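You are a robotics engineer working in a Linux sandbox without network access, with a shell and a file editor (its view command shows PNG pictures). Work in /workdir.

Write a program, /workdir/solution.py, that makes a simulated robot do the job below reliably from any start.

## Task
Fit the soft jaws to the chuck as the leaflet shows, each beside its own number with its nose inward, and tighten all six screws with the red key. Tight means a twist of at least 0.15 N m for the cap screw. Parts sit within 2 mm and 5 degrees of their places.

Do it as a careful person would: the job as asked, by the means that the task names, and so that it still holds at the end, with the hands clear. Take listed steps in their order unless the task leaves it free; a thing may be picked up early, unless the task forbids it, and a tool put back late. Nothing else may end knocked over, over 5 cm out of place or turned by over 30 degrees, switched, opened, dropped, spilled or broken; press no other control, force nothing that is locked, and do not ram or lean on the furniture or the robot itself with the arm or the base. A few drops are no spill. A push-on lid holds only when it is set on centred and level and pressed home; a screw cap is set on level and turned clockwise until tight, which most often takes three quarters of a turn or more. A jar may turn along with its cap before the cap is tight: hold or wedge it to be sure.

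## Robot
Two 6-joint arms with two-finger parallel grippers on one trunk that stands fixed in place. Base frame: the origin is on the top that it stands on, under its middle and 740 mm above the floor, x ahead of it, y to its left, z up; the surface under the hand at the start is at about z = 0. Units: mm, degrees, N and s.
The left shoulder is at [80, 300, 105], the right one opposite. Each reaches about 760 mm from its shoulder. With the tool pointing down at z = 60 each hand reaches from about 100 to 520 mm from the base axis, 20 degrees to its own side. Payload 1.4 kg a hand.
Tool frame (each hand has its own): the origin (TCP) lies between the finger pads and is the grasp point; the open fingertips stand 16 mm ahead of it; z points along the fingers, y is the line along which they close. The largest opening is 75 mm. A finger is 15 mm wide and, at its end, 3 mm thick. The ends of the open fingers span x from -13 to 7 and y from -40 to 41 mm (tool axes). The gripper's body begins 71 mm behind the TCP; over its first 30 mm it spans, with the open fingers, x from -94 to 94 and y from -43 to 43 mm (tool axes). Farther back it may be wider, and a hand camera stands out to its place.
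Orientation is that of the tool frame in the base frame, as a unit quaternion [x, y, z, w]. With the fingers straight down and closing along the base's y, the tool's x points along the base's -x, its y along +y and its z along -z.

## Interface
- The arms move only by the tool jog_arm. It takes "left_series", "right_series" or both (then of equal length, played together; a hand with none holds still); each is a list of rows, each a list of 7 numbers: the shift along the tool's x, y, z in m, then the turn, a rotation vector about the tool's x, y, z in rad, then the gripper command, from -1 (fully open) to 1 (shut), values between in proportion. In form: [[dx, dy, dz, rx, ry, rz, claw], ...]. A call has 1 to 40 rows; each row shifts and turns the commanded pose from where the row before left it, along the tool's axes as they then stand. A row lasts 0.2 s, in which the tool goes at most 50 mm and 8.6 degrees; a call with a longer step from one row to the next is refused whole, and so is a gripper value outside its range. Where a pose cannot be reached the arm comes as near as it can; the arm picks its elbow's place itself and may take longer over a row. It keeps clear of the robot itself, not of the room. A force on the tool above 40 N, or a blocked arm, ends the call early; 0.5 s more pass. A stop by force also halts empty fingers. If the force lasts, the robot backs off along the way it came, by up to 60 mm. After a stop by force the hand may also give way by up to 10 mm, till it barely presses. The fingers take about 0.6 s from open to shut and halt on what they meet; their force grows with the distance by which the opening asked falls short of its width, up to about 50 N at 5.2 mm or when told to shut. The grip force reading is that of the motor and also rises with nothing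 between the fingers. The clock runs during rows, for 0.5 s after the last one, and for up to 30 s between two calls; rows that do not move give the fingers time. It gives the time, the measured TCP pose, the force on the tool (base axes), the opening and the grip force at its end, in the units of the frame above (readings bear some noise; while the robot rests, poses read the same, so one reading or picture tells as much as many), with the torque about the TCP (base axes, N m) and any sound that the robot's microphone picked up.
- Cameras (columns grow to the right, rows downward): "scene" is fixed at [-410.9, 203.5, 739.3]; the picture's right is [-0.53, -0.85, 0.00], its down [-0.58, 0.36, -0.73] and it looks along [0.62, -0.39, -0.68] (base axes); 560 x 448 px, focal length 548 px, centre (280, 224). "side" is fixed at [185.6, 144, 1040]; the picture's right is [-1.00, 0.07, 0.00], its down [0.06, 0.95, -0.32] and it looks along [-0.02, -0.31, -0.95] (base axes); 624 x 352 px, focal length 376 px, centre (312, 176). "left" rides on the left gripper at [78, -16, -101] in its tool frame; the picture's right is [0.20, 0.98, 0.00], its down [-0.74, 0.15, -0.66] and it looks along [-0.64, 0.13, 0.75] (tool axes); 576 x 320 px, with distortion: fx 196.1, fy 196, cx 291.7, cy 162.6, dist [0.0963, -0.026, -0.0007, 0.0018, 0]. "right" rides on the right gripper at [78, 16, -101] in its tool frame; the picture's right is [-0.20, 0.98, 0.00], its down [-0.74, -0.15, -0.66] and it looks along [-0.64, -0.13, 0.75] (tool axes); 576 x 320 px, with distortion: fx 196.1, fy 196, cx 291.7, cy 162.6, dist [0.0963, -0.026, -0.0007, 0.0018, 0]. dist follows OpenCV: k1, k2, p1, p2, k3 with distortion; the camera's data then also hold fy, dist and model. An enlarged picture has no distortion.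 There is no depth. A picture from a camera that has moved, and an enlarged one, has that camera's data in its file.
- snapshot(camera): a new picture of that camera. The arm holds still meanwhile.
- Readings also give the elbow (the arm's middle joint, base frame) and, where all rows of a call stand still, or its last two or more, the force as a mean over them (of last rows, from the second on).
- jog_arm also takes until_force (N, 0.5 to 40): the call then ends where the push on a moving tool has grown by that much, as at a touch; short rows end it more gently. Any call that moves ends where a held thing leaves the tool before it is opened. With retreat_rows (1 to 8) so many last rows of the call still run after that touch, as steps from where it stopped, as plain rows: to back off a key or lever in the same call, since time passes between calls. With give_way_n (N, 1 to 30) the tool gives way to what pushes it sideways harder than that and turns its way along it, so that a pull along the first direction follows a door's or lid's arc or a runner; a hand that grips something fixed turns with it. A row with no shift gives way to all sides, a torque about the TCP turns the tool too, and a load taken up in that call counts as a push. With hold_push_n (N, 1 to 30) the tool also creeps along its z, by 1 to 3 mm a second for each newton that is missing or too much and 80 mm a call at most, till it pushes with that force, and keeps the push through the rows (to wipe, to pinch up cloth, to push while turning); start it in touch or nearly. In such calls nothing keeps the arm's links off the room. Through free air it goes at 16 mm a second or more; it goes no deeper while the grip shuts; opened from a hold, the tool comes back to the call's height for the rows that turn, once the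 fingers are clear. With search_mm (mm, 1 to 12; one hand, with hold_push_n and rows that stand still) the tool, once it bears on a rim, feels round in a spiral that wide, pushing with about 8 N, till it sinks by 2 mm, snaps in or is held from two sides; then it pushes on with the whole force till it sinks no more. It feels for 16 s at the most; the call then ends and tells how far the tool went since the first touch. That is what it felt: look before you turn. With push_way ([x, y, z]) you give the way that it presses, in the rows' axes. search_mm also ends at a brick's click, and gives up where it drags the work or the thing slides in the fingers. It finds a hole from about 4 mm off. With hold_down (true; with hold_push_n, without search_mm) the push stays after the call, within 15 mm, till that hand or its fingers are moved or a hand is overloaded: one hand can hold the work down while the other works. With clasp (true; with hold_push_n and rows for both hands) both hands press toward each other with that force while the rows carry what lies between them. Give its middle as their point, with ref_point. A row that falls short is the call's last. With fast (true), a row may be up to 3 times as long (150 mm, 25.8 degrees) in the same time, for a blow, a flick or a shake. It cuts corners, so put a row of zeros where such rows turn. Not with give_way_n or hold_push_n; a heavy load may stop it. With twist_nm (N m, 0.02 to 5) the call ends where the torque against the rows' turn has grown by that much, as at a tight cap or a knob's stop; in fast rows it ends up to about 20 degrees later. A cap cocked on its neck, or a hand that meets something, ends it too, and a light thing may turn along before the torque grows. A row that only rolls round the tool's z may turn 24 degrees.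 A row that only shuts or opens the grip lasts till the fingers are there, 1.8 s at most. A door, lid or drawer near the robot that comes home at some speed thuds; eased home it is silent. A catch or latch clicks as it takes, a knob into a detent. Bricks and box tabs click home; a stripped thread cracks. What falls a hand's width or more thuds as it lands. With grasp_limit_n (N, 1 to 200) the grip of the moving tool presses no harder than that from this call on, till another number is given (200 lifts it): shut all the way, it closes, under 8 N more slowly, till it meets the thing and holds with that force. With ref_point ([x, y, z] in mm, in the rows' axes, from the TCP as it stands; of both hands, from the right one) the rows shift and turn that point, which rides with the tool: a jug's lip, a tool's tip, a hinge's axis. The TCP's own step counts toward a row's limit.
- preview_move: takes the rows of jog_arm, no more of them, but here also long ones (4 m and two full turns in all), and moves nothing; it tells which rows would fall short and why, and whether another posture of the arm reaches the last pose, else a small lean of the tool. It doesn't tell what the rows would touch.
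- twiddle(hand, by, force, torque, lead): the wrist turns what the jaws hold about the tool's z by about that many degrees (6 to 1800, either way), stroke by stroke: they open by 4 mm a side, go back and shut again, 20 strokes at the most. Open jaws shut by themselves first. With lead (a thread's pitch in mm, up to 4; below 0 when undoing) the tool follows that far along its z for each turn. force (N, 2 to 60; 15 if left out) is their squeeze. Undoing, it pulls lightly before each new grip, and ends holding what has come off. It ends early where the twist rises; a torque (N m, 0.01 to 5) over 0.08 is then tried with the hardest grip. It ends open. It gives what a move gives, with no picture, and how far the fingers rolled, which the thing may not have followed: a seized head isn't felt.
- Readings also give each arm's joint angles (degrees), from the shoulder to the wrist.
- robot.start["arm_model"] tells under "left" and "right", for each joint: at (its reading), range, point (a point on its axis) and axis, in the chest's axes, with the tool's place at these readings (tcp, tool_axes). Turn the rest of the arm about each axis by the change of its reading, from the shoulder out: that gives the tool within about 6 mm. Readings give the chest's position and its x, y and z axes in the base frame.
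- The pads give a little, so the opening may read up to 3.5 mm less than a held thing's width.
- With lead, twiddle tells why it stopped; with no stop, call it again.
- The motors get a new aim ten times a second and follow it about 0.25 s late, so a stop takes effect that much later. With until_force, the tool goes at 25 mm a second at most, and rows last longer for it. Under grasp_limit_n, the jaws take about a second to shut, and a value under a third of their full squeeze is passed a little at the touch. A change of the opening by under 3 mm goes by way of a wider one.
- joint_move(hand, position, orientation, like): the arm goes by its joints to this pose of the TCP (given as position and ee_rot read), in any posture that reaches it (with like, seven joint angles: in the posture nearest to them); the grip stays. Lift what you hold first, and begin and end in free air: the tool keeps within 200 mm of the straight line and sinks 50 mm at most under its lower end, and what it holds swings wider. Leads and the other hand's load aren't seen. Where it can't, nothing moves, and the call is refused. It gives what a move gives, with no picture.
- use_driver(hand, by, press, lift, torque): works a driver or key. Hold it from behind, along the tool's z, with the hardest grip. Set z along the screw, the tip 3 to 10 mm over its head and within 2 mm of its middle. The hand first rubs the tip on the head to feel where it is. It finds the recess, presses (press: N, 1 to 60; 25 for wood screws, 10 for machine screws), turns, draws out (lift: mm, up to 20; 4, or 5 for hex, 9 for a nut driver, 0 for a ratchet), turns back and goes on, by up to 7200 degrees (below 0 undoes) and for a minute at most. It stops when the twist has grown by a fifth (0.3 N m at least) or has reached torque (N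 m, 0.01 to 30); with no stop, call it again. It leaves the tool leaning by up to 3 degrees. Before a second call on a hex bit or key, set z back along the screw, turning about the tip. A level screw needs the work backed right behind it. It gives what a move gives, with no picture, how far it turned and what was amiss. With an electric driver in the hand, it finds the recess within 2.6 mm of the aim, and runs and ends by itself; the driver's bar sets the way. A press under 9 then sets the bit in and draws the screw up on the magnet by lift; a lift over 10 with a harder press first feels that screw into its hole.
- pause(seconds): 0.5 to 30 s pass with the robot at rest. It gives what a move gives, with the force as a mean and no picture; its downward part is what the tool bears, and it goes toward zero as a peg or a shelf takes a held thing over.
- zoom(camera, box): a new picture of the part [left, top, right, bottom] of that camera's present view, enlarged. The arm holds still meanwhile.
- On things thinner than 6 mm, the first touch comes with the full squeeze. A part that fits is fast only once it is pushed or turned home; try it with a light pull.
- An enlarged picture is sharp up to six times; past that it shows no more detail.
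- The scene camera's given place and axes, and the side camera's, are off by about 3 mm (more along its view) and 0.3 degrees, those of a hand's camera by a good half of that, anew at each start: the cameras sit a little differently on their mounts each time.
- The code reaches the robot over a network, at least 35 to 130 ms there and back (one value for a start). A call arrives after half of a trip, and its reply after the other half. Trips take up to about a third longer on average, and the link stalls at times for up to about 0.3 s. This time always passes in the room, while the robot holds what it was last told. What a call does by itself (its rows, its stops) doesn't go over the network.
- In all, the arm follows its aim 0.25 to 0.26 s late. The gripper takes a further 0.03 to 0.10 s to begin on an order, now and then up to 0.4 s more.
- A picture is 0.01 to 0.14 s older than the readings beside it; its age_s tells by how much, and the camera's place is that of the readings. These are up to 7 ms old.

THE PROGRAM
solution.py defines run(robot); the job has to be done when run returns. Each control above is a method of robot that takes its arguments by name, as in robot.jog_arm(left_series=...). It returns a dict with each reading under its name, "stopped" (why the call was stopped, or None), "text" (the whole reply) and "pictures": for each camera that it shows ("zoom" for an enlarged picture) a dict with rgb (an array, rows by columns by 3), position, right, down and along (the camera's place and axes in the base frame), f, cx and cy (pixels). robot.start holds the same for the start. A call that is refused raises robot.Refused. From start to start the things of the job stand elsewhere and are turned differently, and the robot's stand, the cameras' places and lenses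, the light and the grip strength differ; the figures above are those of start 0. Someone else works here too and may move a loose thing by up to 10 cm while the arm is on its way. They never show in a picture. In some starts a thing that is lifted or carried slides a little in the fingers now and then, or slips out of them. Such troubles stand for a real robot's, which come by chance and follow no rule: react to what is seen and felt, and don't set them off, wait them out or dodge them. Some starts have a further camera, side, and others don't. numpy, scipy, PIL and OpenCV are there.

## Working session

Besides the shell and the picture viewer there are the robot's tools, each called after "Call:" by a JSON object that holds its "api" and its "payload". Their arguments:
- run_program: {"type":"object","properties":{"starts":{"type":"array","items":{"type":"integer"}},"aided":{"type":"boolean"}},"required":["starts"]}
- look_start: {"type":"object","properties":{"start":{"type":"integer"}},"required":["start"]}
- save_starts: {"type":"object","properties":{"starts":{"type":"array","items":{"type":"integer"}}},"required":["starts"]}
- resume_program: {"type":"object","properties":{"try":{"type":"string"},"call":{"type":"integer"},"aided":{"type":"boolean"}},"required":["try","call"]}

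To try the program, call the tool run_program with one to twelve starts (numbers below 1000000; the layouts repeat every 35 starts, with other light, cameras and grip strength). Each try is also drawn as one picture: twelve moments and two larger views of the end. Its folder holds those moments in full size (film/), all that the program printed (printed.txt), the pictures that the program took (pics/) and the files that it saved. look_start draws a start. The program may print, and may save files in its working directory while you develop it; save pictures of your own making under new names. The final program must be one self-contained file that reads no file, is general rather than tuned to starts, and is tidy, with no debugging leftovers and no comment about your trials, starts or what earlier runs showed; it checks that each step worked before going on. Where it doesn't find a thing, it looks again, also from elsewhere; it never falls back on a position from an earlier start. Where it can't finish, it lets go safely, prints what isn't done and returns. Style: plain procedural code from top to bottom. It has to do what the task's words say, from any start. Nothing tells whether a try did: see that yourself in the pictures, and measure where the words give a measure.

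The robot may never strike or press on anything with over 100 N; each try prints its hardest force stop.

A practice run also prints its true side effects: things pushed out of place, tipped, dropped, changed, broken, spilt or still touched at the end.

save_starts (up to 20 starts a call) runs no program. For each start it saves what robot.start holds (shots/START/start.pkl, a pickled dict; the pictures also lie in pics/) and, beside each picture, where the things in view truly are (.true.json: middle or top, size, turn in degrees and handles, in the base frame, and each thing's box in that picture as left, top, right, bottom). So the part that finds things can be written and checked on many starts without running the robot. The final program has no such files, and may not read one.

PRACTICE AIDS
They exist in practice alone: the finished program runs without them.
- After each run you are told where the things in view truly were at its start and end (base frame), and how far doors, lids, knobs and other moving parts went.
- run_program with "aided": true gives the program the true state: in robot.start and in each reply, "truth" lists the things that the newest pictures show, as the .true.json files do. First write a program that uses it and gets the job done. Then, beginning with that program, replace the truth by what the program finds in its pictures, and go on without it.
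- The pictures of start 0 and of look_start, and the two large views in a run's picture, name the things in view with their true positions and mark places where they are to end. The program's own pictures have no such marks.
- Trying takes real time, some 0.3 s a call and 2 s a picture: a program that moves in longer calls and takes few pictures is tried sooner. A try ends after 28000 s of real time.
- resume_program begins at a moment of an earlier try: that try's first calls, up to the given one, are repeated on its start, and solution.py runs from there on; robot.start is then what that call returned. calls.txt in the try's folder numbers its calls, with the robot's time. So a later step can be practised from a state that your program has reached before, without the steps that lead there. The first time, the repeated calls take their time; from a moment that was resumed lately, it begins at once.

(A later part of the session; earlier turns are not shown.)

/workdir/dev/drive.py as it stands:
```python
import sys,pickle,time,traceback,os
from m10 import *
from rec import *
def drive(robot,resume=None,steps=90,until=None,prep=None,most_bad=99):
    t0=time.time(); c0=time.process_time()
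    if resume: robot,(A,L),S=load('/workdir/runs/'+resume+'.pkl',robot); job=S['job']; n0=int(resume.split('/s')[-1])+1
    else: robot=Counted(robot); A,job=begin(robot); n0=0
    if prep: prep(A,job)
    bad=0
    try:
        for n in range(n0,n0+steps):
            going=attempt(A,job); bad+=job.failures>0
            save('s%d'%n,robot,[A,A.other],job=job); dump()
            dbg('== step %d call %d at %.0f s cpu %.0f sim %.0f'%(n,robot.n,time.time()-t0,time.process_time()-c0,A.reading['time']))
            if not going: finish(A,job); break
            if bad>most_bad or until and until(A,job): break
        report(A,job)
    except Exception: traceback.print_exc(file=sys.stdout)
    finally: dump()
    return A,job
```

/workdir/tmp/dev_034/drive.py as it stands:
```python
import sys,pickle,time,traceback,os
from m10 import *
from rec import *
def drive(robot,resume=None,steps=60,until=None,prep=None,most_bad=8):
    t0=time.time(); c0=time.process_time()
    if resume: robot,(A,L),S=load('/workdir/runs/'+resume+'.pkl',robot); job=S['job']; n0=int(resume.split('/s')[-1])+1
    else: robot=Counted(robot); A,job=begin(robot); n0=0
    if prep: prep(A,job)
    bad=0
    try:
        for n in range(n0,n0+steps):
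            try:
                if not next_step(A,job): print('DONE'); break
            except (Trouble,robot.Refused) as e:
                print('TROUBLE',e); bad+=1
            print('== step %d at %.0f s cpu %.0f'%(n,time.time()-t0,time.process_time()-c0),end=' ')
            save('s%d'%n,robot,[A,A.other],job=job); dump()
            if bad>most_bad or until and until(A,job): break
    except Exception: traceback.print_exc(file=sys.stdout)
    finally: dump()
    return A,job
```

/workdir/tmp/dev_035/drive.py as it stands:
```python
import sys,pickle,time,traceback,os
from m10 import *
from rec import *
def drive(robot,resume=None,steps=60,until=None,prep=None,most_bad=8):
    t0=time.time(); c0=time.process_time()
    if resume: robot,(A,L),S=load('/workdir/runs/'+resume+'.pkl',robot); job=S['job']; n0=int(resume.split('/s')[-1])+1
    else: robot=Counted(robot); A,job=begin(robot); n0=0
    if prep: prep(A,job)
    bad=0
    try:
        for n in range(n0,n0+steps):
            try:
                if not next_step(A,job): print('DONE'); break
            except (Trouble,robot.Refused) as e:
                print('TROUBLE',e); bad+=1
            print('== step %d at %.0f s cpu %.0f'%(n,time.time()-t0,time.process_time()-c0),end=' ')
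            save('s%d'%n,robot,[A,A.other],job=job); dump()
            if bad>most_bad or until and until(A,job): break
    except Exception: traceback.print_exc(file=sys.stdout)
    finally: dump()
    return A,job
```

Call:
{"api": "run_program", "payload": {"starts": [97,71,56,43]}}

```text
start 97: the program ran to its end; ended at 635 s after 485 calls; force stops 0; side effects: none; picture: runs/041_start97/film.png
truly, at the start (base frame, mm): soft jaw middle [165.0, -8.0, 15.0], turned 93.0 degrees; soft jaw middle [301.0, 149.0, 15.0], turned 46.0 degrees; soft jaw middle [294.0, -63.0, 15.0], turned -35.0 degrees; cap screw middle [434.0, -373.0, 18.0], turned 12.0 degrees; cap screw middle [547.0, -284.0, 5.0], turned -107.0 degrees; cap screw middle [430.0, -486.0, 18.0], turned 115.0 degrees; cap screw middle [541.0, -262.0, 5.0], turned -158.0 degrees; cap screw middle [590.0, -357.0, 24.0], turned 45.0 degrees; cap screw middle [648.0, -359.0, 18.0], turned -97.0 degrees; g clamp middle [304.0, 417.0, 13.0], turned -60.0 degrees; chuck leaflet middle [618.0, -69.0, 133.0], turned -45.0 degrees
truly, at the end (base frame, mm): soft jaw middle [453.0, -183.0, 77.0], turned 45.0 degrees; soft jaw middle [375.0, -204.0, 77.0], turned 165.0 degrees; soft jaw middle [432.0, -261.0, 77.0], turned -75.0 degrees; cap screw middle [438.0, -281.0, 81.0], turned -24.0 degrees; cap screw middle [539.0, -289.0, 5.0], turned -103.0 degrees; cap screw middle [432.0, -256.0, 81.0], turned 122.0 degrees; cap screw middle [450.0, -186.0, 81.0], turned 161.0 degrees; cap screw middle [380.0, -205.0, 81.0], turned 41.0 degrees; cap screw middle [355.0, -198.0, 81.0], turned -139.0 degrees; chuck leaflet middle [618.0, -69.0, 133.0], turned -45.0 degrees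; g clamp middle [304.0, 417.0, 13.0], turned -60.0 degrees; t-handle hex key middle [721.0, -438.0, 65.0], turned -45.0 degrees
Trying again: a screw is out of reach
Trying again: a screw is out of reach
Trying again: a screw is out of reach
Trying again: a screw is out of reach
Trying again: a screw is out of reach
Trying again: a screw is out of reach
Trying again: a screw is out of reach
Trying again: a screw is out of reach
Trying again: a screw is out of reach
Not done: 0 jaws aren't fitted, 1 screws aren't in and 6 aren't tight.

start 71: the program ran to its end; ended at 479 s after 334 calls; force stops 0; side effects: none; picture: runs/041_start71/film.png
truly, at the start (base frame, mm): soft jaw middle [199.0, -69.0, 15.0], turned 177.0 degrees; soft jaw middle [184.0, 120.0, 15.0], turned 107.0 degrees; soft jaw middle [295.0, 20.0, 15.0], turned 133.0 degrees; cap screw middle [439.0, -322.0, 16.0], turned -16.0 degrees; cap screw middle [370.0, -396.0, 18.0], turned -167.0 degrees; cap screw middle [433.0, -461.0, 18.0], turned 34.0 degrees; cap screw middle [426.0, -242.0, 18.0], turned -93.0 degrees; cap screw middle [520.0, -286.0, 24.0], turned 45.0 degrees; cap screw middle [646.0, -213.0, 18.0], turned -124.0 degrees; chuck leaflet middle [512.0, 200.0, 133.0], turned -40.0 degrees; t-handle hex key middle [651.0, -368.0, 65.0], turned -45.0 degrees; g clamp middle [233.0, 488.0, 13.0], turned -60.0 degrees
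truly, at the end (base frame, mm): soft jaw middle [383.0, -112.0, 77.0], turned 45.0 degrees; soft jaw middle [305.0, -133.0, 77.0], turned 165.0 degrees; soft jaw middle [362.0, -190.0, 77.0], turned -75.0 degrees; cap screw middle [398.0, -97.0, 81.0], turned -25.0 degrees; cap screw middle [368.0, -211.0, 81.0], turned 153.0 degrees; cap screw middle [309.0, -134.0, 81.0], turned 37.0 degrees; cap screw middle [284.0, -127.0, 81.0], turned -105.0 degrees; cap screw middle [361.0, -186.0, 81.0], turned 116.0 degrees; cap screw middle [380.0, -115.0, 81.0], turned -84.0 degrees; g clamp middle [233.0, 488.0, 13.0], turned -60.0 degrees; chuck leaflet middle [512.0, 200.0, 133.0], turned -40.0 degrees; t-handle hex key middle [651.0, -368.0, 65.0], turned -45.0 degrees
Trying again: the jaw isn't where it was seen
Not done: 0 jaws aren't fitted, 0 screws aren't in and 6 aren't tight.

start 56: the program ran to its end; ended at 2498 s after 1740 calls; force stops 0; side effects: none; picture: runs/041_start56/film.png
truly, at the start (base frame, mm): soft jaw middle [308.0, -128.0, 15.0], turned 21.0 degrees; soft jaw middle [348.0, -23.0, 15.0], turned 174.0 degrees; soft jaw middle [251.0, -187.0, 15.0], turned 7.0 degrees; cap screw middle [215.0, -525.0, 24.0], turned 0.0 degrees; cap screw middle [182.0, -602.0, 16.0], turned 159.0 degrees; cap screw middle [60.0, -677.0, 18.0], turned 160.0 degrees; cap screw middle [332.0, -490.0, 18.0], turned -13.0 degrees; cap screw middle [330.0, -566.0, 18.0], turned -104.0 degrees; cap screw middle [374.0, -613.0, 18.0], turned 139.0 degrees; t-handle hex key middle [300.0, -720.0, 65.0], turned -90.0 degrees; g clamp middle [610.0, 180.0, 13.0], turned -105.0 degrees; chuck leaflet middle [532.0, -371.0, 133.0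], turned -81.0 degrees; duct tape middle [620.0, 640.0, 24.0], turned -90.0 degrees
truly, at the end (base frame, mm): soft jaw middle [291.0, -350.0, 77.0], turned 0.0 degrees; soft jaw middle [221.0, -310.0, 77.0], turned 120.0 degrees; soft jaw middle [221.0, -390.0, 77.0], turned -120.0 degrees; cap screw middle [224.0, -314.0, 81.0], turned 125.0 degrees; cap screw middle [251.0, -115.0, 5.0], turned 126.0 degrees; cap screw middle [313.0, -350.0, 81.0], turned 20.0 degrees; cap screw middle [211.0, -409.0, 81.0], turned 30.0 degrees; chuck leaflet middle [532.0, -371.0, 133.0], turned -81.0 degrees
Trying again: the screw slipped from the fingers
Trying again: the screw slipped from the fingers
Trying again: the screw slipped from the fingers
Trying again: the screw slipped from the fingers
Trying again: the screw slipped from the fingers
Not done: 0 jaws aren't fitted, 1 screws aren't in and 6 aren't tight.

start 43: the program ran to its end; ended at 536 s after 371 calls; force stops 0; side effects: none; picture: runs/041_start43/film.png
truly, at the start (base frame, mm): soft jaw middle [243.0, -63.0, 15.0], turned -179.0 degrees; soft jaw middle [235.0, 142.0, 15.0], turned -88.0 degrees; soft jaw middle [328.0, -6.0, 15.0], turned -5.0 degrees; cap screw middle [494.0, -349.0, 16.0], turned -41.0 degrees; cap screw middle [455.0, -414.0, 18.0], turned -165.0 degrees; cap screw middle [485.0, -517.0, 18.0], turned -62.0 degrees; cap screw middle [586.0, -221.0, 18.0], turned -146.0 degrees; cap screw middle [590.0, -357.0, 24.0], turned 45.0 degrees; cap screw middle [622.0, -389.0, 24.0], turned 45.0 degrees; g clamp middle [304.0, 417.0, 13.0], turned -60.0 degrees; chuck leaflet middle [691.0, -40.0, 133.0], turned -52.0 degrees
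truly, at the end (base frame, mm): soft jaw middle [453.0, -183.0, 77.0], turned 45.0 degrees; soft jaw middle [376.0, -203.0, 77.0], turned 165.0 degrees; soft jaw middle [432.0, -260.0, 77.0], turned -75.0 degrees; cap screw middle [380.0, -205.0, 81.0], turned -13.0 degrees; cap screw middle [438.0, -281.0, 81.0], turned 148.0 degrees; cap screw middle [432.0, -256.0, 81.0], turned -53.0 degrees; cap screw middle [469.0, -168.0, 81.0], turned -145.0 degrees; cap screw middle [450.0, -186.0, 81.0], turned 96.0 degrees; cap screw middle [622.0, -389.0, 24.0], turned 45.0 degrees; chuck leaflet middle [691.0, -40.0, 133.0], turned -52.0 degrees; g clamp middle [304.0, 417.0, 13.0], turned -60.0 degrees; t-handle hex key middle [721.0, -438.0, 65.0], turned -45.0 degrees
Trying again: a screw can't be gripped
Trying again: a screw is out of reach
Trying again: a screw is out of reach
Trying again: a screw is out of reach
Trying again: a screw is out of reach
Trying again: a screw is out of reach
Trying again: a screw is out of reach
Trying again: a screw is out of reach
Trying again: a screw is out of reach
Not done: 0 jaws aren't fitted, 1 screws aren't in and 6 aren't tight.
```

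```bash
cd /workdir; for s in 97 71 56 43; do echo "--- $s"; grep -c . runs/041_start$s/dbg.txt; grep "== step" runs/041_start$s/dbg.txt | tail -1; done; echo; grep -n "TROUBLE\|== step\|^pick\|lay screw\|grasp screw\|STOP\|SOUND" runs/041_start56/dbg.txt | cut -c1-125 | sed -n 1,75p
```

```text
--- 97
260
== step 19 call 485 at 727 s cpu 76 sim 635
--- 71
159
== step 12 call 334 at 521 s cpu 21 sim 479
--- 56
923
== step 89 call 1740 at 2116 s cpu 242 sim 2498
--- 43
209
== step 19 call 371 at 610 s cpu 68 sim 536

69:== step 0 call 107 at 122 s cpu 16 sim 116
79:== step 1 call 130 at 172 s cpu 16 sim 147
89:== step 2 call 152 at 216 s cpu 16 sim 177
99:== step 3 call 177 at 271 s cpu 17 sim 214
100:pick 1.75 [ 321.28 -568.11    1.11] [-43.9   23.07  93.48  53.58  -6.65 -44.09] angle 10 30
103:grasp screw 11.6 50.2
111:== step 4 call 203 at 306 s cpu 18 sim 250
112:pick 1.7 [  49.47 -680.41    1.28] [-88.42  24.89  90.78  62.36  19.88  91.17] angle 20 30
115:grasp screw 11.6 49.6
117:  [call 216] SOUND ['heard: thud']
118:STOP stopped in row 18 (right hand): the held thing left the tool; the commanded pose is now the measured one 0.0 [-33.86
119:TROUBLE the screw slipped from the fingers
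120:== step 5 call 218 at 329 s cpu 20 sim 276
125:pick 1.7 [ 365.03 -614.76    1.41] [-47.45  31.3   81.62  51.29 -14.61 -46.33] angle 20 30
128:grasp screw 11.6 50.0
136:== step 6 call 250 at 375 s cpu 22 sim 321
137:pick 1.97 [ 206.8  -526.69    6.45] [-57.56   1.42 118.92  47.82   1.07   9.3 ] angle 10 30
140:grasp screw 12.0 50.0
148:== step 7 call 277 at 413 s cpu 25 sim 359
149:pick 1.98 [ 323.76 -492.35    0.61] [-35.91  14.37 105.41  48.88   0.04   1.  ] angle 10 30
152:grasp screw 11.6 50.1
160:== step 8 call 306 at 447 s cpu 27 sim 398
161:pick 0.93 [ 163.84 -604.58    2.13] [-55.26  25.29  96.16  64.03  11.49 -57.57] angle 20 30
166:grasp screw 11.6 50.2
174:== step 9 call 334 at 486 s cpu 29 sim 437
175:pick 1.53 [ 198.92 -494.84    3.18] [-56.84  -9.92 137.07  42.32  -0.07  57.59] angle -75 30
179:grasp screw 11.6 50.1
181:lay screw 5.121949891334637 -165.0 [ 254.44 -153.39   17.82]
182:== step 10 call 352 at 517 s cpu 33 sim 474
183:pick 1.97 [ 274.5  -124.93    5.16] [ 41.88  26.45 102.15  68.05   2.88 -11.26] angle -75 30
188:grasp screw 11.6 49.9
191:lay screw 4.926643820616686 -165.0 [ 258.46 -148.45   17.11]
192:== step 11 call 370 at 539 s cpu 35 sim 498
193:pick 1.97 [ 275.66 -126.09    4.9 ] [ 39.98  12.01 116.1   53.68   0.19 -13.32] angle -90 30
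198:grasp screw 11.6 50.0
200:lay screw 5.047737017000191 165.0 [ 251.13 -145.54   16.7 ]
201:== step 12 call 387 at 563 s cpu 37 sim 523
202:pick 1.97 [ 280.46 -134.5     4.99] [ 35.84  11.85 116.29  53.78  -1.36  12.57] angle -90 30
207:grasp screw 11.6 49.9
209:lay screw 5.184554394532416 165.0 [ 252.38 -144.94   18.06]
210:== step 13 call 404 at 584 s cpu 39 sim 547
211:pick 1.97 [ 280.57 -133.19    4.58] [ 35.9   12.15 116.04  53.82  -1.61  12.25] angle -90 30
216:grasp screw 11.6 50.0
218:lay screw 5.179549973867934 165.0 [ 252.87 -144.67   18.01]
219:== step 14 call 421 at 605 s cpu 41 sim 571
220:pick 1.98 [ 279.87 -132.83    5.29] [ 34.42  26.12 102.56  67.77  -4.38  10.34] angle -75 30
225:grasp screw 11.6 50.0
227:lay screw 4.935443264874678 165.0 [ 253.57 -144.74   16.76]
228:== step 15 call 438 at 626 s cpu 44 sim 595
229:pick 1.97 [ 279.65 -133.1     4.66] [ 36.11  12.19 115.99  54.03  -1.45  12.49] angle -90 30
234:grasp screw 11.6 49.8
236:lay screw 5.153829583220352 -180.0 [ 253.64 -148.16   17.78]
237:== step 16 call 455 at 649 s cpu 46 sim 620
238:pick 2.0 [ 277.5  -129.52    4.55] [ 38.11  11.93 116.27  53.55  -0.62  -0.78] angle -90 30
243:grasp screw 11.6 50.1
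245:lay screw 5.031718340330677 165.0 [ 251.63 -145.31   16.54]
246:== step 17 call 472 at 670 s cpu 49 sim 644
247:pick 1.97 [ 280.67 -134.47    4.44] [ 35.8   11.97 116.29  53.7   -1.38  12.63] angle -90 30
252:grasp screw 11.6 50.4
254:lay screw 5.07907597832817 165.0 [ 251.87 -145.11   17.02]
255:== step 18 call 489 at 689 s cpu 52 sim 669
256:pick 1.97 [ 280.43 -133.1     4.3 ] [ 36.    12.01 116.26  53.58  -1.48  12.69] angle -90 30
261:grasp screw 11.6 49.5
263:lay screw 5.09811040437979 -165.0 [ 256.94 -149.98   17.18]
264:== step 19 call 506 at 709 s cpu 54 sim 694
265:pick 1.97 [ 275.34 -125.39    4.43] [ 40.32  12.13 116.09  53.62   0.48 -13.36] angle -90 30
270:grasp screw 11.6 50.0
272:lay screw 5.113546725998651 165.0 [ 252.1  -145.04   17.32]
273:== step 20 call 523 at 731 s cpu 57 sim 719
274:pick 1.98 [ 280.42 -134.19    5.58] [ 34.13  25.92 102.74  67.68  -4.37  10.36] angle -75 30
279:grasp screw 11.6 50.0
281:lay screw 4.8994067927648555 165.0 [ 253.38 -144.79   16.47]
282:== step 21 call 540 at 749 s cpu 60 sim 744
283:pick 1.97 [ 281.09 -133.16    4.74] [ 35.96  12.01 116.14  53.64  -1.42  12.29] angle -90 30
288:grasp screw 11.6 50.5
```

```bash
cd /workdir; ls; wc -l dev/*.py; cat solution.py; ls tmp | head -50
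```

```text
dev
pics
runs
shots
solution.py
start0
tmp
    25 dev/ba.py
    58 dev/base.py
    37 dev/dbg.py
    20 dev/drive.py
    38 dev/kin.py
   279 dev/m1.py
   101 dev/m10.py
   239 dev/m2.py
   166 dev/m3.py
   221 dev/m4.py
   366 dev/m5.py
    93 dev/m6.py
   225 dev/m7.py
   169 dev/m8.py
   204 dev/m9.py
    39 dev/rec.py
   101 dev/vis.py
    82 dev/x1.py
  2463 total
import sys; sys.path.insert(0,'/workdir/dev')
from drive import *
def run(robot): drive(robot,most_bad=8,until=lambda A,job: job.holes and all(h.screw for h in job.holes))
a.jpg
b.jpg
cal.py
cal2.py
cal3.py
cal5.pkl
cal5b.pkl
ck.py
dev_029
dev_034
dev_035
e1.py
e2.py
e3.py
e4.py
e5.py
ed.py
fake.py
fr.py
grip.py
jm.py
k1.py
k2.py
k3.py
k4.py
kh.py
lg.py
mast.py
mont.py
mount.py
pr.py
pr2.py
pr3.py
rect.py
sb.pkl
scene_0.jpg
scene_1.jpg
scene_2.jpg
scene_3.jpg
sheet.py
side_0.jpg
side_1.jpg
side_2.jpg
side_3.jpg
sm.py
t1.py
t2.py
t3.py
t4.py
tab.py
```

```bash
cd /workdir; cat dev/m1.py dev/m2.py
```

```text
import cv2
import numpy as np
from functools import partial
from types import SimpleNamespace as Bag
from scipy.optimize import least_squares
from scipy.spatial.transform import Rotation

# ---------------------------------------------------------------- geometry

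DEG = np.pi / 180
UP = np.array([0., 0., 1.])
DOWNWARD = np.diag([-1., 1., -1.])
def dbg(*a):  # DBG
    print(*a, file=open("dbg.txt", "a"))  # DBG
D6 = np.array([1, 1, 1, DEG, DEG, DEG])  # DBG


def turn(vector):
    return cv2.Rodrigues(np.asarray(vector, float))[0]


def turn_of(R):
    return Rotation.from_matrix(R).as_rotvec()


def spin(axis, angle):
    """Rotation matrices about a coordinate axis (0, 1, 2), for any array of angles in radians."""
    angle = np.asarray(angle, float)
    i, j = (axis + 1) % 3, (axis + 2) % 3
    R = np.zeros(angle.shape + (3, 3))
    R[..., axis, axis] = 1
    R[..., i, i] = R[..., j, j] = np.cos(angle)
    R[..., j, i] = np.sin(angle)
    R[..., i, j] = -R[..., j, i]
    return R


def frame(p=(0, 0, 0), R=np.eye(3)):
    p, R = np.asarray(p, float), np.asarray(R, float)
    T = np.zeros(np.broadcast_shapes(p.shape[:-1], R.shape[:-2]) + (4, 4))
    T[..., :3, :3], T[..., :3, 3], T[..., 3, 3] = R, p, 1
    return T


def inverse(T):
    return np.linalg.inv(T)


def apply(T, points):
    return np.asarray(points, float) @ np.swapaxes(T[..., :3, :3], -1, -2) + (T[..., None, :3, 3] if T.ndim > 2 else T[:3, 3])


def nudge(v):
    return frame(v[:3], turn(v[3:]))


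def between(A, B):
    D = inverse(A) @ B
    return np.r_[D[:3, 3], turn_of(D[:3, :3])]


def shifted(T, by):
    return frame(by) @ T


def flat(x, y, z, yaw):
    return frame((x, y, z), spin(2, yaw * DEG))


def yaw_of(T):
    return np.arctan2(T[1, 0], T[0, 0]) / DEG


def wrap(angle, period=360):
    return (angle + period / 2) % period - period / 2


def unit(v):
    return v / (np.linalg.norm(v, axis=-1, keepdims=True) + 1e-12)


def polar(radius, angle, z=0.):
    return np.stack(np.broadcast_arrays(radius * np.cos(angle * DEG), radius * np.sin(angle * DEG), z), -1)


def facing(yaw, tilt, lean=0.):
    """Tool axes: fingers down, tilted toward the heading (camera below them) and leant sideways."""
    return spin(2, np.asarray(yaw) * DEG) @ spin(1, -np.asarray(tilt) * DEG) @ DOWNWARD @ spin(0, np.asarray(lean) * DEG)


def grid(*axes):
    return [a.ravel().astype(float) for a in np.meshgrid(*axes, indexing="ij")]


# ---------------------------------------------------------------- the arm

LOW = np.array([-140, -86, 24, -86, -80, -116]) * DEG
HIGH = np.array([140, 110, 170, 86.5, 80, 116]) * DEG
SLACK = np.array([.2, .27, .33, .3, .3, .25]) * DEG
GIVE = np.array([1, 1, 1, 7., 7, 7])


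class Trouble(Exception):
    """A step that can't be done as it was begun."""


def read_pose(reading, hand):
    return frame(reading[hand + "_position"], Rotation.from_quat(reading[hand + "_ee_rot"]).as_matrix())


def make_arm(robot, hand):
    """Link lengths and camera mount from the robot's own description."""
    start = robot.start
    model, picture = start["arm_model"][hand], start["pictures"][hand]
    chest = np.array(start["chest position"], float)
    point, axis = np.array(model["point"], float), unit(np.array(model["axis"], float))
    axes = Rotation.from_matrix(np.array(model["tool_axes"]).T).as_matrix()
    wrist = point[5] + axis[5] * ((point[6] - point[5]) @ axis[5])
    upper, fore = point[3] - point[1], point[4] - point[3]
    arm = Bag(robot=robot, hand=hand, base=point[0, :2], height=point[1, 2] + chest[2],
              offset=np.linalg.norm((point[1] - point[0])[:2]), upper=np.linalg.norm(upper), fore=np.linalg.norm(fore),
              crook=model["at"][3] * DEG - np.arctan2(np.cross(upper, fore) @ axis[3], upper @ fore),
              neck=np.linalg.norm(wrist - point[4]), tcp=axes.T @ (np.array(model["tcp"]) - wrist))
    tool = frame(start[hand + "_position"], axes)
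    arm.lens = {k: picture[k] for k in ("f", "cx", "cy", "dist")}
    arm.size = picture["rgb"].shape[1::-1]
    arm.stated_mount = arm.mount = inverse(tool) @ camera_pose(picture)
    arm.bias, arm.sag, arm.lift = np.zeros(6), np.zeros(6), 0.
    arm.claw, arm.held, arm.samples, arm.blocked, arm.floor = -1., None, [], [], 105.
    arm.dice = np.random.default_rng(0)
    take_reading(arm, start)
    arm.aim, arm.way = arm.q.copy(), np.zeros(6)
    return arm


def forward(arm, q, links=False):
    q = np.asarray(q, float)
    yaw = spin(2, q[..., 0])

    def link(pitch, length):
        return length * (yaw @ spin(1, pitch))[..., 2]
    pitch = q[..., 1] + q[..., 2] + q[..., 3] - np.pi
    shoulder = np.r_[arm.base, arm.height] + arm.offset * yaw[..., 0]
    elbow = shoulder + link(q[..., 1], arm.upper)
    hinge = elbow + link(q[..., 1] + q[..., 2] - arm.crook, arm.fore)
    wrist = hinge - link(pitch, arm.neck)
    neck = yaw @ spin(1, pitch) @ DOWNWARD
    R = neck @ spin(0, q[..., 4]) @ spin(2, q[..., 5])
    T = frame(wrist + R @ arm.tcp, R)
    return (T, shoulder, elbow, hinge, wrist, neck) if links else T


def backward(arm, T):
    R = T[..., :3, :3]
    wrist = T[..., :3, 3] - R @ arm.tcp
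    dx, dy = wrist[..., 0] - arm.base[0], wrist[..., 1] - arm.base[1]
    yaw = np.arctan2(dy, dx)
    M = spin(2, -yaw) @ R
    pitch = np.arctan2(-M[..., 0, 2], -M[..., 2, 2])
    r = np.hypot(dx, dy) - arm.offset + arm.neck * np.sin(pitch)
    z = wrist[..., 2] - arm.height + arm.neck * np.cos(pitch)
    bend = np.arccos(np.clip((r * r + z * z - arm.upper ** 2 - arm.fore ** 2) / (2 * arm.upper * arm.fore), -1, 1))
    shoulder = np.arctan2(r, z) - np.arctan2(arm.fore * np.sin(bend), arm.upper + arm.fore * np.cos(bend))
    elbow = bend + arm.crook
    return np.stack([yaw, shoulder, elbow, wrap(pitch + np.pi - shoulder - elbow, 2 * np.pi),
                     np.arcsin(np.clip(-M[..., 1, 2], -1, 1)), np.arctan2(M[..., 1, 0], M[..., 1, 1])], -1)


def droop(arm, q):
    """Lever of the hand's weight about each joint, in units of 100 mm."""
    T, shoulder, elbow, hinge, wrist, neck = forward(arm, q, True)
    weight = wrist + 90 * T[..., :3, 2]

    def lever(point, axis):
        return -(np.cross(axis, weight - point))[..., 2] / 100
    zero = np.zeros(np.shape(q)[:-1])
    side = neck[..., 1]
    return np.stack([zero, lever(shoulder, side), lever(elbow, side), lever(hinge, side), lever(wrist, neck[..., 0]), zero], -1)


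def true_pose(arm, q=None):
    q = arm.q if q is None else q
    return shifted(forward(arm, q + arm.bias + arm.sag * droop(arm, q)), arm.lift * UP)


def joints_for(arm, T):
    """The joint readings at which the tool truly stands at T."""
    q = backward(arm, shifted(T, -arm.lift * UP))
    return q - arm.bias - arm.sag * droop(arm, q)


def room(q):
    """Degrees left to the nearest joint limit."""
    return np.minimum(q - LOW, HIGH - q).min(-1) / DEG


def take_reading(arm, reading):
    arm.reading = reading
    arm.q = backward(arm, read_pose(reading, arm.hand))
    arm.gap = reading[arm.hand + "_finger_gap"]


def lose(arm, thing, why):
    """Forget a thing that isn't where it was, but remember where to begin looking for it."""
    arm.things[:] = [t for t in arm.things if t is not thing]
    arm.hints[thing.kind] = thing.pose[:3, 3]
    raise Trouble("the %s %s" % (thing.kind, why))


def play(arm, aims, **options):
    """Send joint aims as rows of jog_arm. Returns why it stopped, or None."""
    path = [arm.aim]
    for q in aims:
        n = 1
        while True:
            part = path[-1] + (q - path[-1]) * np.arange(n + 1)[:, None] / n
            T = forward(arm, part)
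            D = inverse(T[:-1]) @ T[1:]
            if np.linalg.norm(D[:, :3, 3], axis=1).max() < 45 and np.linalg.norm(turn_of(D[:, :3, :3]), axis=1).max() < 8.3 * DEG:
                break
            n += 1
        path += list(part[1:])
    path = np.array(path)
    T = forward(arm, path)
    D = inverse(T[:-1]) @ T[1:]
    rows = np.c_[D[:, :3, 3] / 1000, turn_of(D[:, :3, :3]), np.full(len(D), arm.claw)].tolist()
    for k in range(0, len(rows), 40):
        reading = arm.robot.jog_arm(**{arm.hand + "_series": rows[k:k + 40]}, **options)
        take_reading(arm, reading)
        stop, dropped = reading["stopped"], arm.held and arm.gap < arm.held.width - 3.5
        if "out of reach" in reading["text"]: dbg("SHORT", [l for l in reading["text"].split("\n") if "out of reach" in l])  # DBG
        if "out of reach" in reading["text"]:
            stop = "out of reach"
        if stop or dropped:
            dbg("STOP", stop, arm.gap, arm.q / DEG)
            arm.aim, arm.way = arm.q.copy(), np.zeros(6)
        if dropped:
            thing, arm.held = arm.held, None
            thing.pose, arm.claw = true_pose(arm) @ arm.grip, -.2
            play(arm, [arm.aim] * 2)
            lose(arm, thing, "slipped from the fingers")
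        if stop:
            if not options or stop == "out of reach":
                arm.blocked.append(path[min(np.argmin(np.abs(path - arm.q).max(1)) + 1, len(path) - 1)])
            return stop
    for step in np.diff(path, axis=0):
        arm.way = np.clip(arm.way + step / SLACK, -1, 1)
    arm.aim = path[-1]
    return None


def camera_pose(picture):
    axes = np.c_[picture["right"], picture["down"], picture["along"]]
    return frame(picture["position"], Rotation.from_matrix(axes).as_matrix())


def lens_pixels(arm, X):
    """Pixels, in the hand camera's plain picture, of points given in its own frame."""
    x = X[..., :2] / np.maximum(X[..., 2:], 1)
    r2 = np.minimum((x * x).sum(-1, keepdims=True), 3.5)
    k = arm.lens["dist"]
    return arm.lens["f"] * x * (1 + k[0] * r2 + k[1] * r2 * r2) + [arm.lens["cx"], arm.lens["cy"]]


def zoom_box(size, pixels, pad):
    size = np.array(size, float)
    low, high = np.clip(pixels.min(0) - pad, 0, size), np.clip(pixels.max(0) + pad, 0, size)
    half = size / 2 * np.clip(((high - low) / size).max(), 1 / 6, 1)
    middle = np.clip((low + high) / 2, half, size - half)
    return [int(round(v)) for v in np.r_[middle - half, middle + half]]


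def look(arm, points=None, pad=8, box=None):
    """An enlarged picture of the hand camera that holds these points of the room."""
    pose = true_pose(arm) @ arm.mount
    if box is None:
        box = zoom_box(arm.size, lens_pixels(arm, apply(inverse(pose), points)), pad)
    picture = arm.robot.zoom(camera=arm.hand, box=box)["pictures"]["zoom"]
    return Bag(rgb=picture["rgb"], f=picture["f"], cx=picture["cx"], cy=picture["cy"], pose=pose, q=arm.q.copy(), gap=arm.gap)
from m1 import *

# ---------------------------------------------------------------- fitting outlines to pictures
# An outline is an array with a row per edge point: place, tangent, outward direction, the colour
# weights by which the inside exceeds the outside (zeros: any contrast), and the normal of its face.

DARK, LIGHT, ANY = (-.33, -.34, -.33), (.33, .34, .33), (0, 0, 0)
HUES = [(1, -.7, -.3), (.5, .5, -1), (-1, .2, .8)]


def edge_rows(places, tangents, outward, colour, face):
    places = np.atleast_2d(places)
    return np.hstack([np.broadcast_to(np.asarray(a, float), places.shape) for a in (places, tangents, outward, colour, face)])


def ring(middle, radius, colour, n=24, start=0, end=360, face=UP):
    a = (start + (end - start) * (np.arange(n) + .5) / n) * DEG
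    out = np.c_[np.cos(a), np.sin(a), 0 * a]
    return edge_rows(np.array(middle) + radius * out, np.cross(UP, out), out, colour, face)


def segment(a, b, outward, colour, n=6, face=(0, 0, 0)):
    a, b = np.array(a, float), np.array(b, float)
    return edge_rows(a + (b - a) * (np.arange(n)[:, None] + 1) / (n + 1), unit(b - a), outward, colour, face)


def patch(middle, u, v, colour, n=6, sides=(0, 1, 2, 3)):
    """The border of a rectangle with half sides u and v; it faces along u x v."""
    middle, u, v = (np.array(a, float) for a in (middle, u, v))
    borders = [(u, v), (v, u), (-u, v), (-v, u)]
    return np.vstack([segment(middle + o - t, middle + o + t, unit(o), colour, n, unit(np.cross(u, v))) for o, t in [borders[k] for k in sides]])


def barrel(eye, radius, low, high, colour, n=8):
    """The two silhouette lines of a cylinder about the z axis, seen from eye."""
    toward = np.arctan2(eye[1], eye[0]) / DEG
    half = np.arccos(min(1, radius / max(np.hypot(eye[0], eye[1]), 1e-6))) / DEG
    return np.vstack([segment(polar(radius, a, low), polar(radius, a, high), polar(1, a), colour, n) for a in (toward - half, toward + half)])


def pixels(picture, X):
    return picture.f * X[..., :2] / np.maximum(X[..., 2:], 10) + [picture.cx - .5, picture.cy - .5]


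def project(picture, points):
    return pixels(picture, apply(inverse(picture.pose), points))


def rays(picture, u):
    u = np.asarray(u, float)
    d = np.concatenate([(u - [picture.cx - .5, picture.cy - .5]) / picture.f, np.ones(u.shape[:-1] + (1,))], -1)
    return unit(d @ picture.pose[:3, :3].T)


def at_height(picture, u, z):
    d, eye = rays(picture, u), picture.pose[:3, 3]
    return eye + d * (z - eye[2]) / np.minimum(d[..., 2:], -1e-3)


def sample(image, u):
    grid_u = u.reshape(u.shape[0], -1, 2).astype("f4")
    return cv2.remap(image, grid_u[..., 0], grid_u[..., 1], cv2.INTER_LINEAR, borderMode=cv2.BORDER_REPLICATE).reshape(*u.shape[:-1], -1)


def in_sight(picture, X):
    """Which points of the camera's frame lie in the picture and are not behind the hand."""
    u = pixels(picture, X)
    h, w = picture.rgb.shape[:2]
    ok = (X[..., 2] > 20) & (u[..., 0] > 3) & (u[..., 0] < w - 4) & (u[..., 1] > 3) & (u[..., 1] < h - 4)
    ok[ok] = picture.hidden[u[ok][:, 1].astype(int), u[ok][:, 0].astype(int)] == 0
    return ok


def lay_outline(picture, T, outline):
    """The outline's points that the picture can show: rows, their numbers, pixels and outward normals."""
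    C = inverse(picture.pose) @ T
    eye = inverse(C)[:3, 3]
    rows = outline(eye) if callable(outline) else outline
    X = apply(C, rows[:, :3])
    faced = (unit(eye - rows[:, :3]) * rows[:, 12:]).sum(1) >= .12 * np.abs(rows[:, 12:]).max(1)
    index = np.nonzero(faced & in_sight(picture, X))[0]
    rows, X = rows[index], X[index]
    u = pixels(picture, X)
    along, out = (pixels(picture, X + .05 * rows[:, k:k + 3] @ C[:3, :3].T) - u for k in (3, 6))
    normal = unit(along[:, ::-1] * [1, -1])
    return rows, index, u, normal * np.where((normal * out).sum(1) < 0, -1, 1)[:, None]


def contrast(change, colour, share):
    return np.where(np.abs(colour).sum(1)[:, None] > 0, np.einsum("nkc,nc->nk", change, colour), share * np.linalg.norm(change, axis=2))


def blurred(picture, sigma):
    if sigma not in picture.blurs:
        picture.blurs[sigma] = cv2.GaussianBlur(picture.rgb.astype("f4"), (0, 0), sigma)
    return picture.blurs[sigma]


def find_edges(picture, u, normal, colour, reach):
    """Distance along each normal to the best edge within reach, and its strength."""
    s = np.arange(-int(reach * 2) - 3, int(reach * 2) + 4) / 2
    line, side = u[:, None] + s[None, :, None] * normal[:, None], 1.5 * (normal[:, ::-1] * [1, -1])[:, None]
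    profile = sum(sample(blurred(picture, 1.), line + k * side) for k in (-1, 0, 1)) / 3
    g, s = contrast((profile[:, :-4] - profile[:, 4:]) / 2, colour, .58), s[2:-2]
    peak = (g[:, 1:-1] >= g[:, :-2]) & (g[:, 1:-1] > g[:, 2:])
    merit = np.sqrt(np.maximum(g[:, 1:-1], 0)) * (1 - .5 * (s[1:-1] / (reach + .5)) ** 2)
    k, i = np.argmax(np.where(peak, merit, -1), axis=1) + 1, np.arange(len(u))
    a, b, c, peak = g[i, k - 1], g[i, k], g[i, k + 1], peak[i, k - 1]
    return s[k] + peak * .25 * (a - c) / np.minimum(a - 2 * b + c, -1e-6), b * peak


def edge_slopes(picture, T, places, targets, normal):
    """Pixel misses of outline points, and how they change with a small move of the thing."""
    C = inverse(picture.pose) @ T
    X = apply(C, places)
    g = (picture.f / X[:, 2:] * np.c_[normal, -(normal * X[:, :2]).sum(1) / X[:, 2]]) @ C[:3, :3]
    return ((targets - pixels(picture, X)) * normal).sum(1), np.c_[g, np.cross(places, g)]


def fit(pictures, prior, outline, spread, start=None, reaches=(9, 6, 4, 2.5, 2.5), weak=1.2):
    """The pose that lays the outline on the pictures' edges. spread: trust in the prior (mm, degrees)."""
    T = prior if start is None else start
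    trust = np.diag(1 / np.r_[spread[:3], np.array(spread[3:]) * DEG] ** 2)
    for reach in reaches:
        found, shown = [], 0
        for picture in pictures:
            rows, index, u, normal = lay_outline(picture, T, outline)
            shown += len(rows)
            if len(rows):
                s, strength = find_edges(picture, u, normal, rows[:, 9:12], reach)
                k = strength > weak
                found.append((picture, rows[k, :3], (u + s[:, None] * normal)[k], normal[k], np.minimum(strength[k] / (4 * weak), 1), index[k]))
        if sum(len(f[1]) for f in found) < 6:
            return Bag(pose=T, share=0., count=0, shown=shown, doubt=np.full(6, 99.), found=[])
        for k in range(4):
            H, b, misses = trust.copy(), -trust @ between(prior, T), []
            for picture, places, targets, normal, weight, _ in found:
                miss, J = edge_slopes(picture, T, places, targets, normal)
                weight = weight / (1 + (miss / (reach * (.4 if k else .8))) ** 2) ** 2
                H += J.T @ (J * weight[:, None])
                b += J.T @ (weight * miss)
                misses.append(miss)
            T = T @ nudge(np.linalg.solve(H, b))
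    count = int((np.abs(np.concatenate(misses)) < 1.2).sum())
    return Bag(pose=T, share=count / shown, count=count, shown=shown, found=found, information=H,
               doubt=np.sqrt(np.diag(np.linalg.inv(H))) / [1, 1, 1, DEG, DEG, DEG])


def slide(picture, poses, outline, span, level=None):
    """Of these poses, each slid over the picture by up to span pixels, the best on its edges: (score, pose)."""
    sigma = max(1., round(span / 12))
    image = blurred(picture, sigma)
    slope = [cv2.Sobel(image, -1, 1 - k, k) * (sigma / 8) * (picture.hidden == 0)[..., None] for k in (0, 1)]
    for g in slope:
        g[[0, -1]] = g[:, [0, -1]] = 0
    steps = np.arange(-np.ceil(span / sigma), np.ceil(span / sigma) + 1) * sigma
    shifts = np.c_[tuple(grid(steps, steps))]
    best, eye = (-1., poses[0]), picture.pose[:3, 3]
    open_view = Bag(**{**vars(picture), "hidden": np.zeros_like(picture.hidden)})
    for T in poses:
        rows, _, u, normal = lay_outline(open_view, T, outline)
        if len(rows) < 8:
            continue
        where = u[:, None] + shifts
        change = -sum(sample(slope[k], where) * normal[:, k, None, None] for k in (0, 1))
        score = np.tanh(contrast(change, rows[:, 9:12], .3) / 5).sum(0) / (len(rows) + 8)
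        k = np.argmax(score)
        if score[k] > best[0]:
            middle = apply(T, rows[:, :3].mean(0))
            target = project(picture, middle) + shifts[k]
            moved = eye + rays(picture, target) * np.linalg.norm(middle - eye) if level is None else at_height(picture, target, middle[2])
            best = score[k], shifted(T, moved - middle)
    return best


def hand_shapes(gap):
    """Convex pieces of the hand, in the tool's frame."""
    finger = np.array([[6, 0, 17], [6, 3, 17], [-6, 0, 17], [-6, 3, 17], [7, 0, -50], [7, 23, -50], [-60, 0, -27], [-60, 16, -27], [-97, 0, -42], [-97, 23, -42], [-97, 23, -55], [-97, 0, -55]], float) + [0, gap / 2, 0]
    wide = max(43, gap / 2 + 24)
    return [finger, finger * [1, -1, 1], np.c_[tuple(grid([-97, 8], [-wide, wide], [-76, -50]))]]


def cover(picture, points, margin=0, mask=None):
    """Mark the convex hull of these points as hidden."""
    mask = picture.hidden if mask is None else mask
    hull = cv2.convexHull(np.clip(project(picture, points), -8000, 8000).round().astype("i4"))
    cv2.fillConvexPoly(mask, hull, 1)
    if margin:
        cv2.polylines(mask, [hull], True, 1, 2 * int(margin) + 1)


def prepare(picture, mount=None):
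    picture.blurs, picture.hidden = {}, np.zeros(picture.rgb.shape[:2], "u1")
    if mount is not None:
        for shape in hand_shapes(picture.gap):
            cover(picture, apply(picture.pose @ inverse(mount), shape), 2 + picture.f / 110)
    return picture


def drum(eye, radius, low, high, colour, n=8, ends=(1, 1), chamfer=0.):
    """The silhouette of a cylinder about the z axis, with its lower and upper end where asked."""
    toward = np.arctan2(eye[1], eye[0]) / DEG
    rows = [barrel(eye, radius, low, high, colour, n)]
    for z, wanted, near in ((low, ends[0], eye[2] > low), (high, ends[1], eye[2] < high)):
        if wanted:
            middle = toward + (0 if near else 180)
            rows.append(ring((0, 0, z), radius - chamfer, colour, 10, middle - 75, middle + 75, (0, 0, 0)))
    return np.vstack(rows)


def unless_overlapped(rows, eye, inside):
    """Turn away the rows whose line of sight passes through another piece."""
    way = unit(rows[:, :3] - eye)
    crossed = inside(rows[:, None, :3] + np.arange(-45, 45, 1.5)[:, None] * way[:, None]).any(1)
    rows[crossed, 12:] = way[crossed]
    return rows


def in_drum(radius, low, high):
    return lambda P: (P[..., 0] ** 2 + P[..., 1] ** 2 < radius ** 2) & (P[..., 2] > low) & (P[..., 2] < high)


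def rounded_box(eye, middle, half, radius, colour, counts):
    """The silhouette lines of a box with rounded edges."""
    core, rows = np.array(half, float) - radius, []
    for k in range(3):
        i, j, axis = (k + 1) % 3, (k + 2) % 3, np.eye(3)[k]
        for si, sj in zip(*grid((-1, 1), (-1, 1))):
            corner = np.zeros(3)
            corner[i], corner[j] = si * core[i], sj * core[j]
            view = (eye - middle - corner) * (1 - axis)
            out = unit(np.cross(axis, view))
            out *= np.sign(out[i] * si + out[j] * sj)
            lean = radius / np.linalg.norm(view)
            out = out * np.sqrt(1 - lean ** 2) + unit(view) * lean
            on_rim = out[i] * si > -.02 and out[j] * sj > -.02
            place = middle + corner + radius * out
            rows.append(segment(place - axis * (core[k] + 1), place + axis * (core[k] + 1), out, colour, counts[k], (0, 0, 0) if on_rim else -unit(view)))
    return np.vstack(rows)
```

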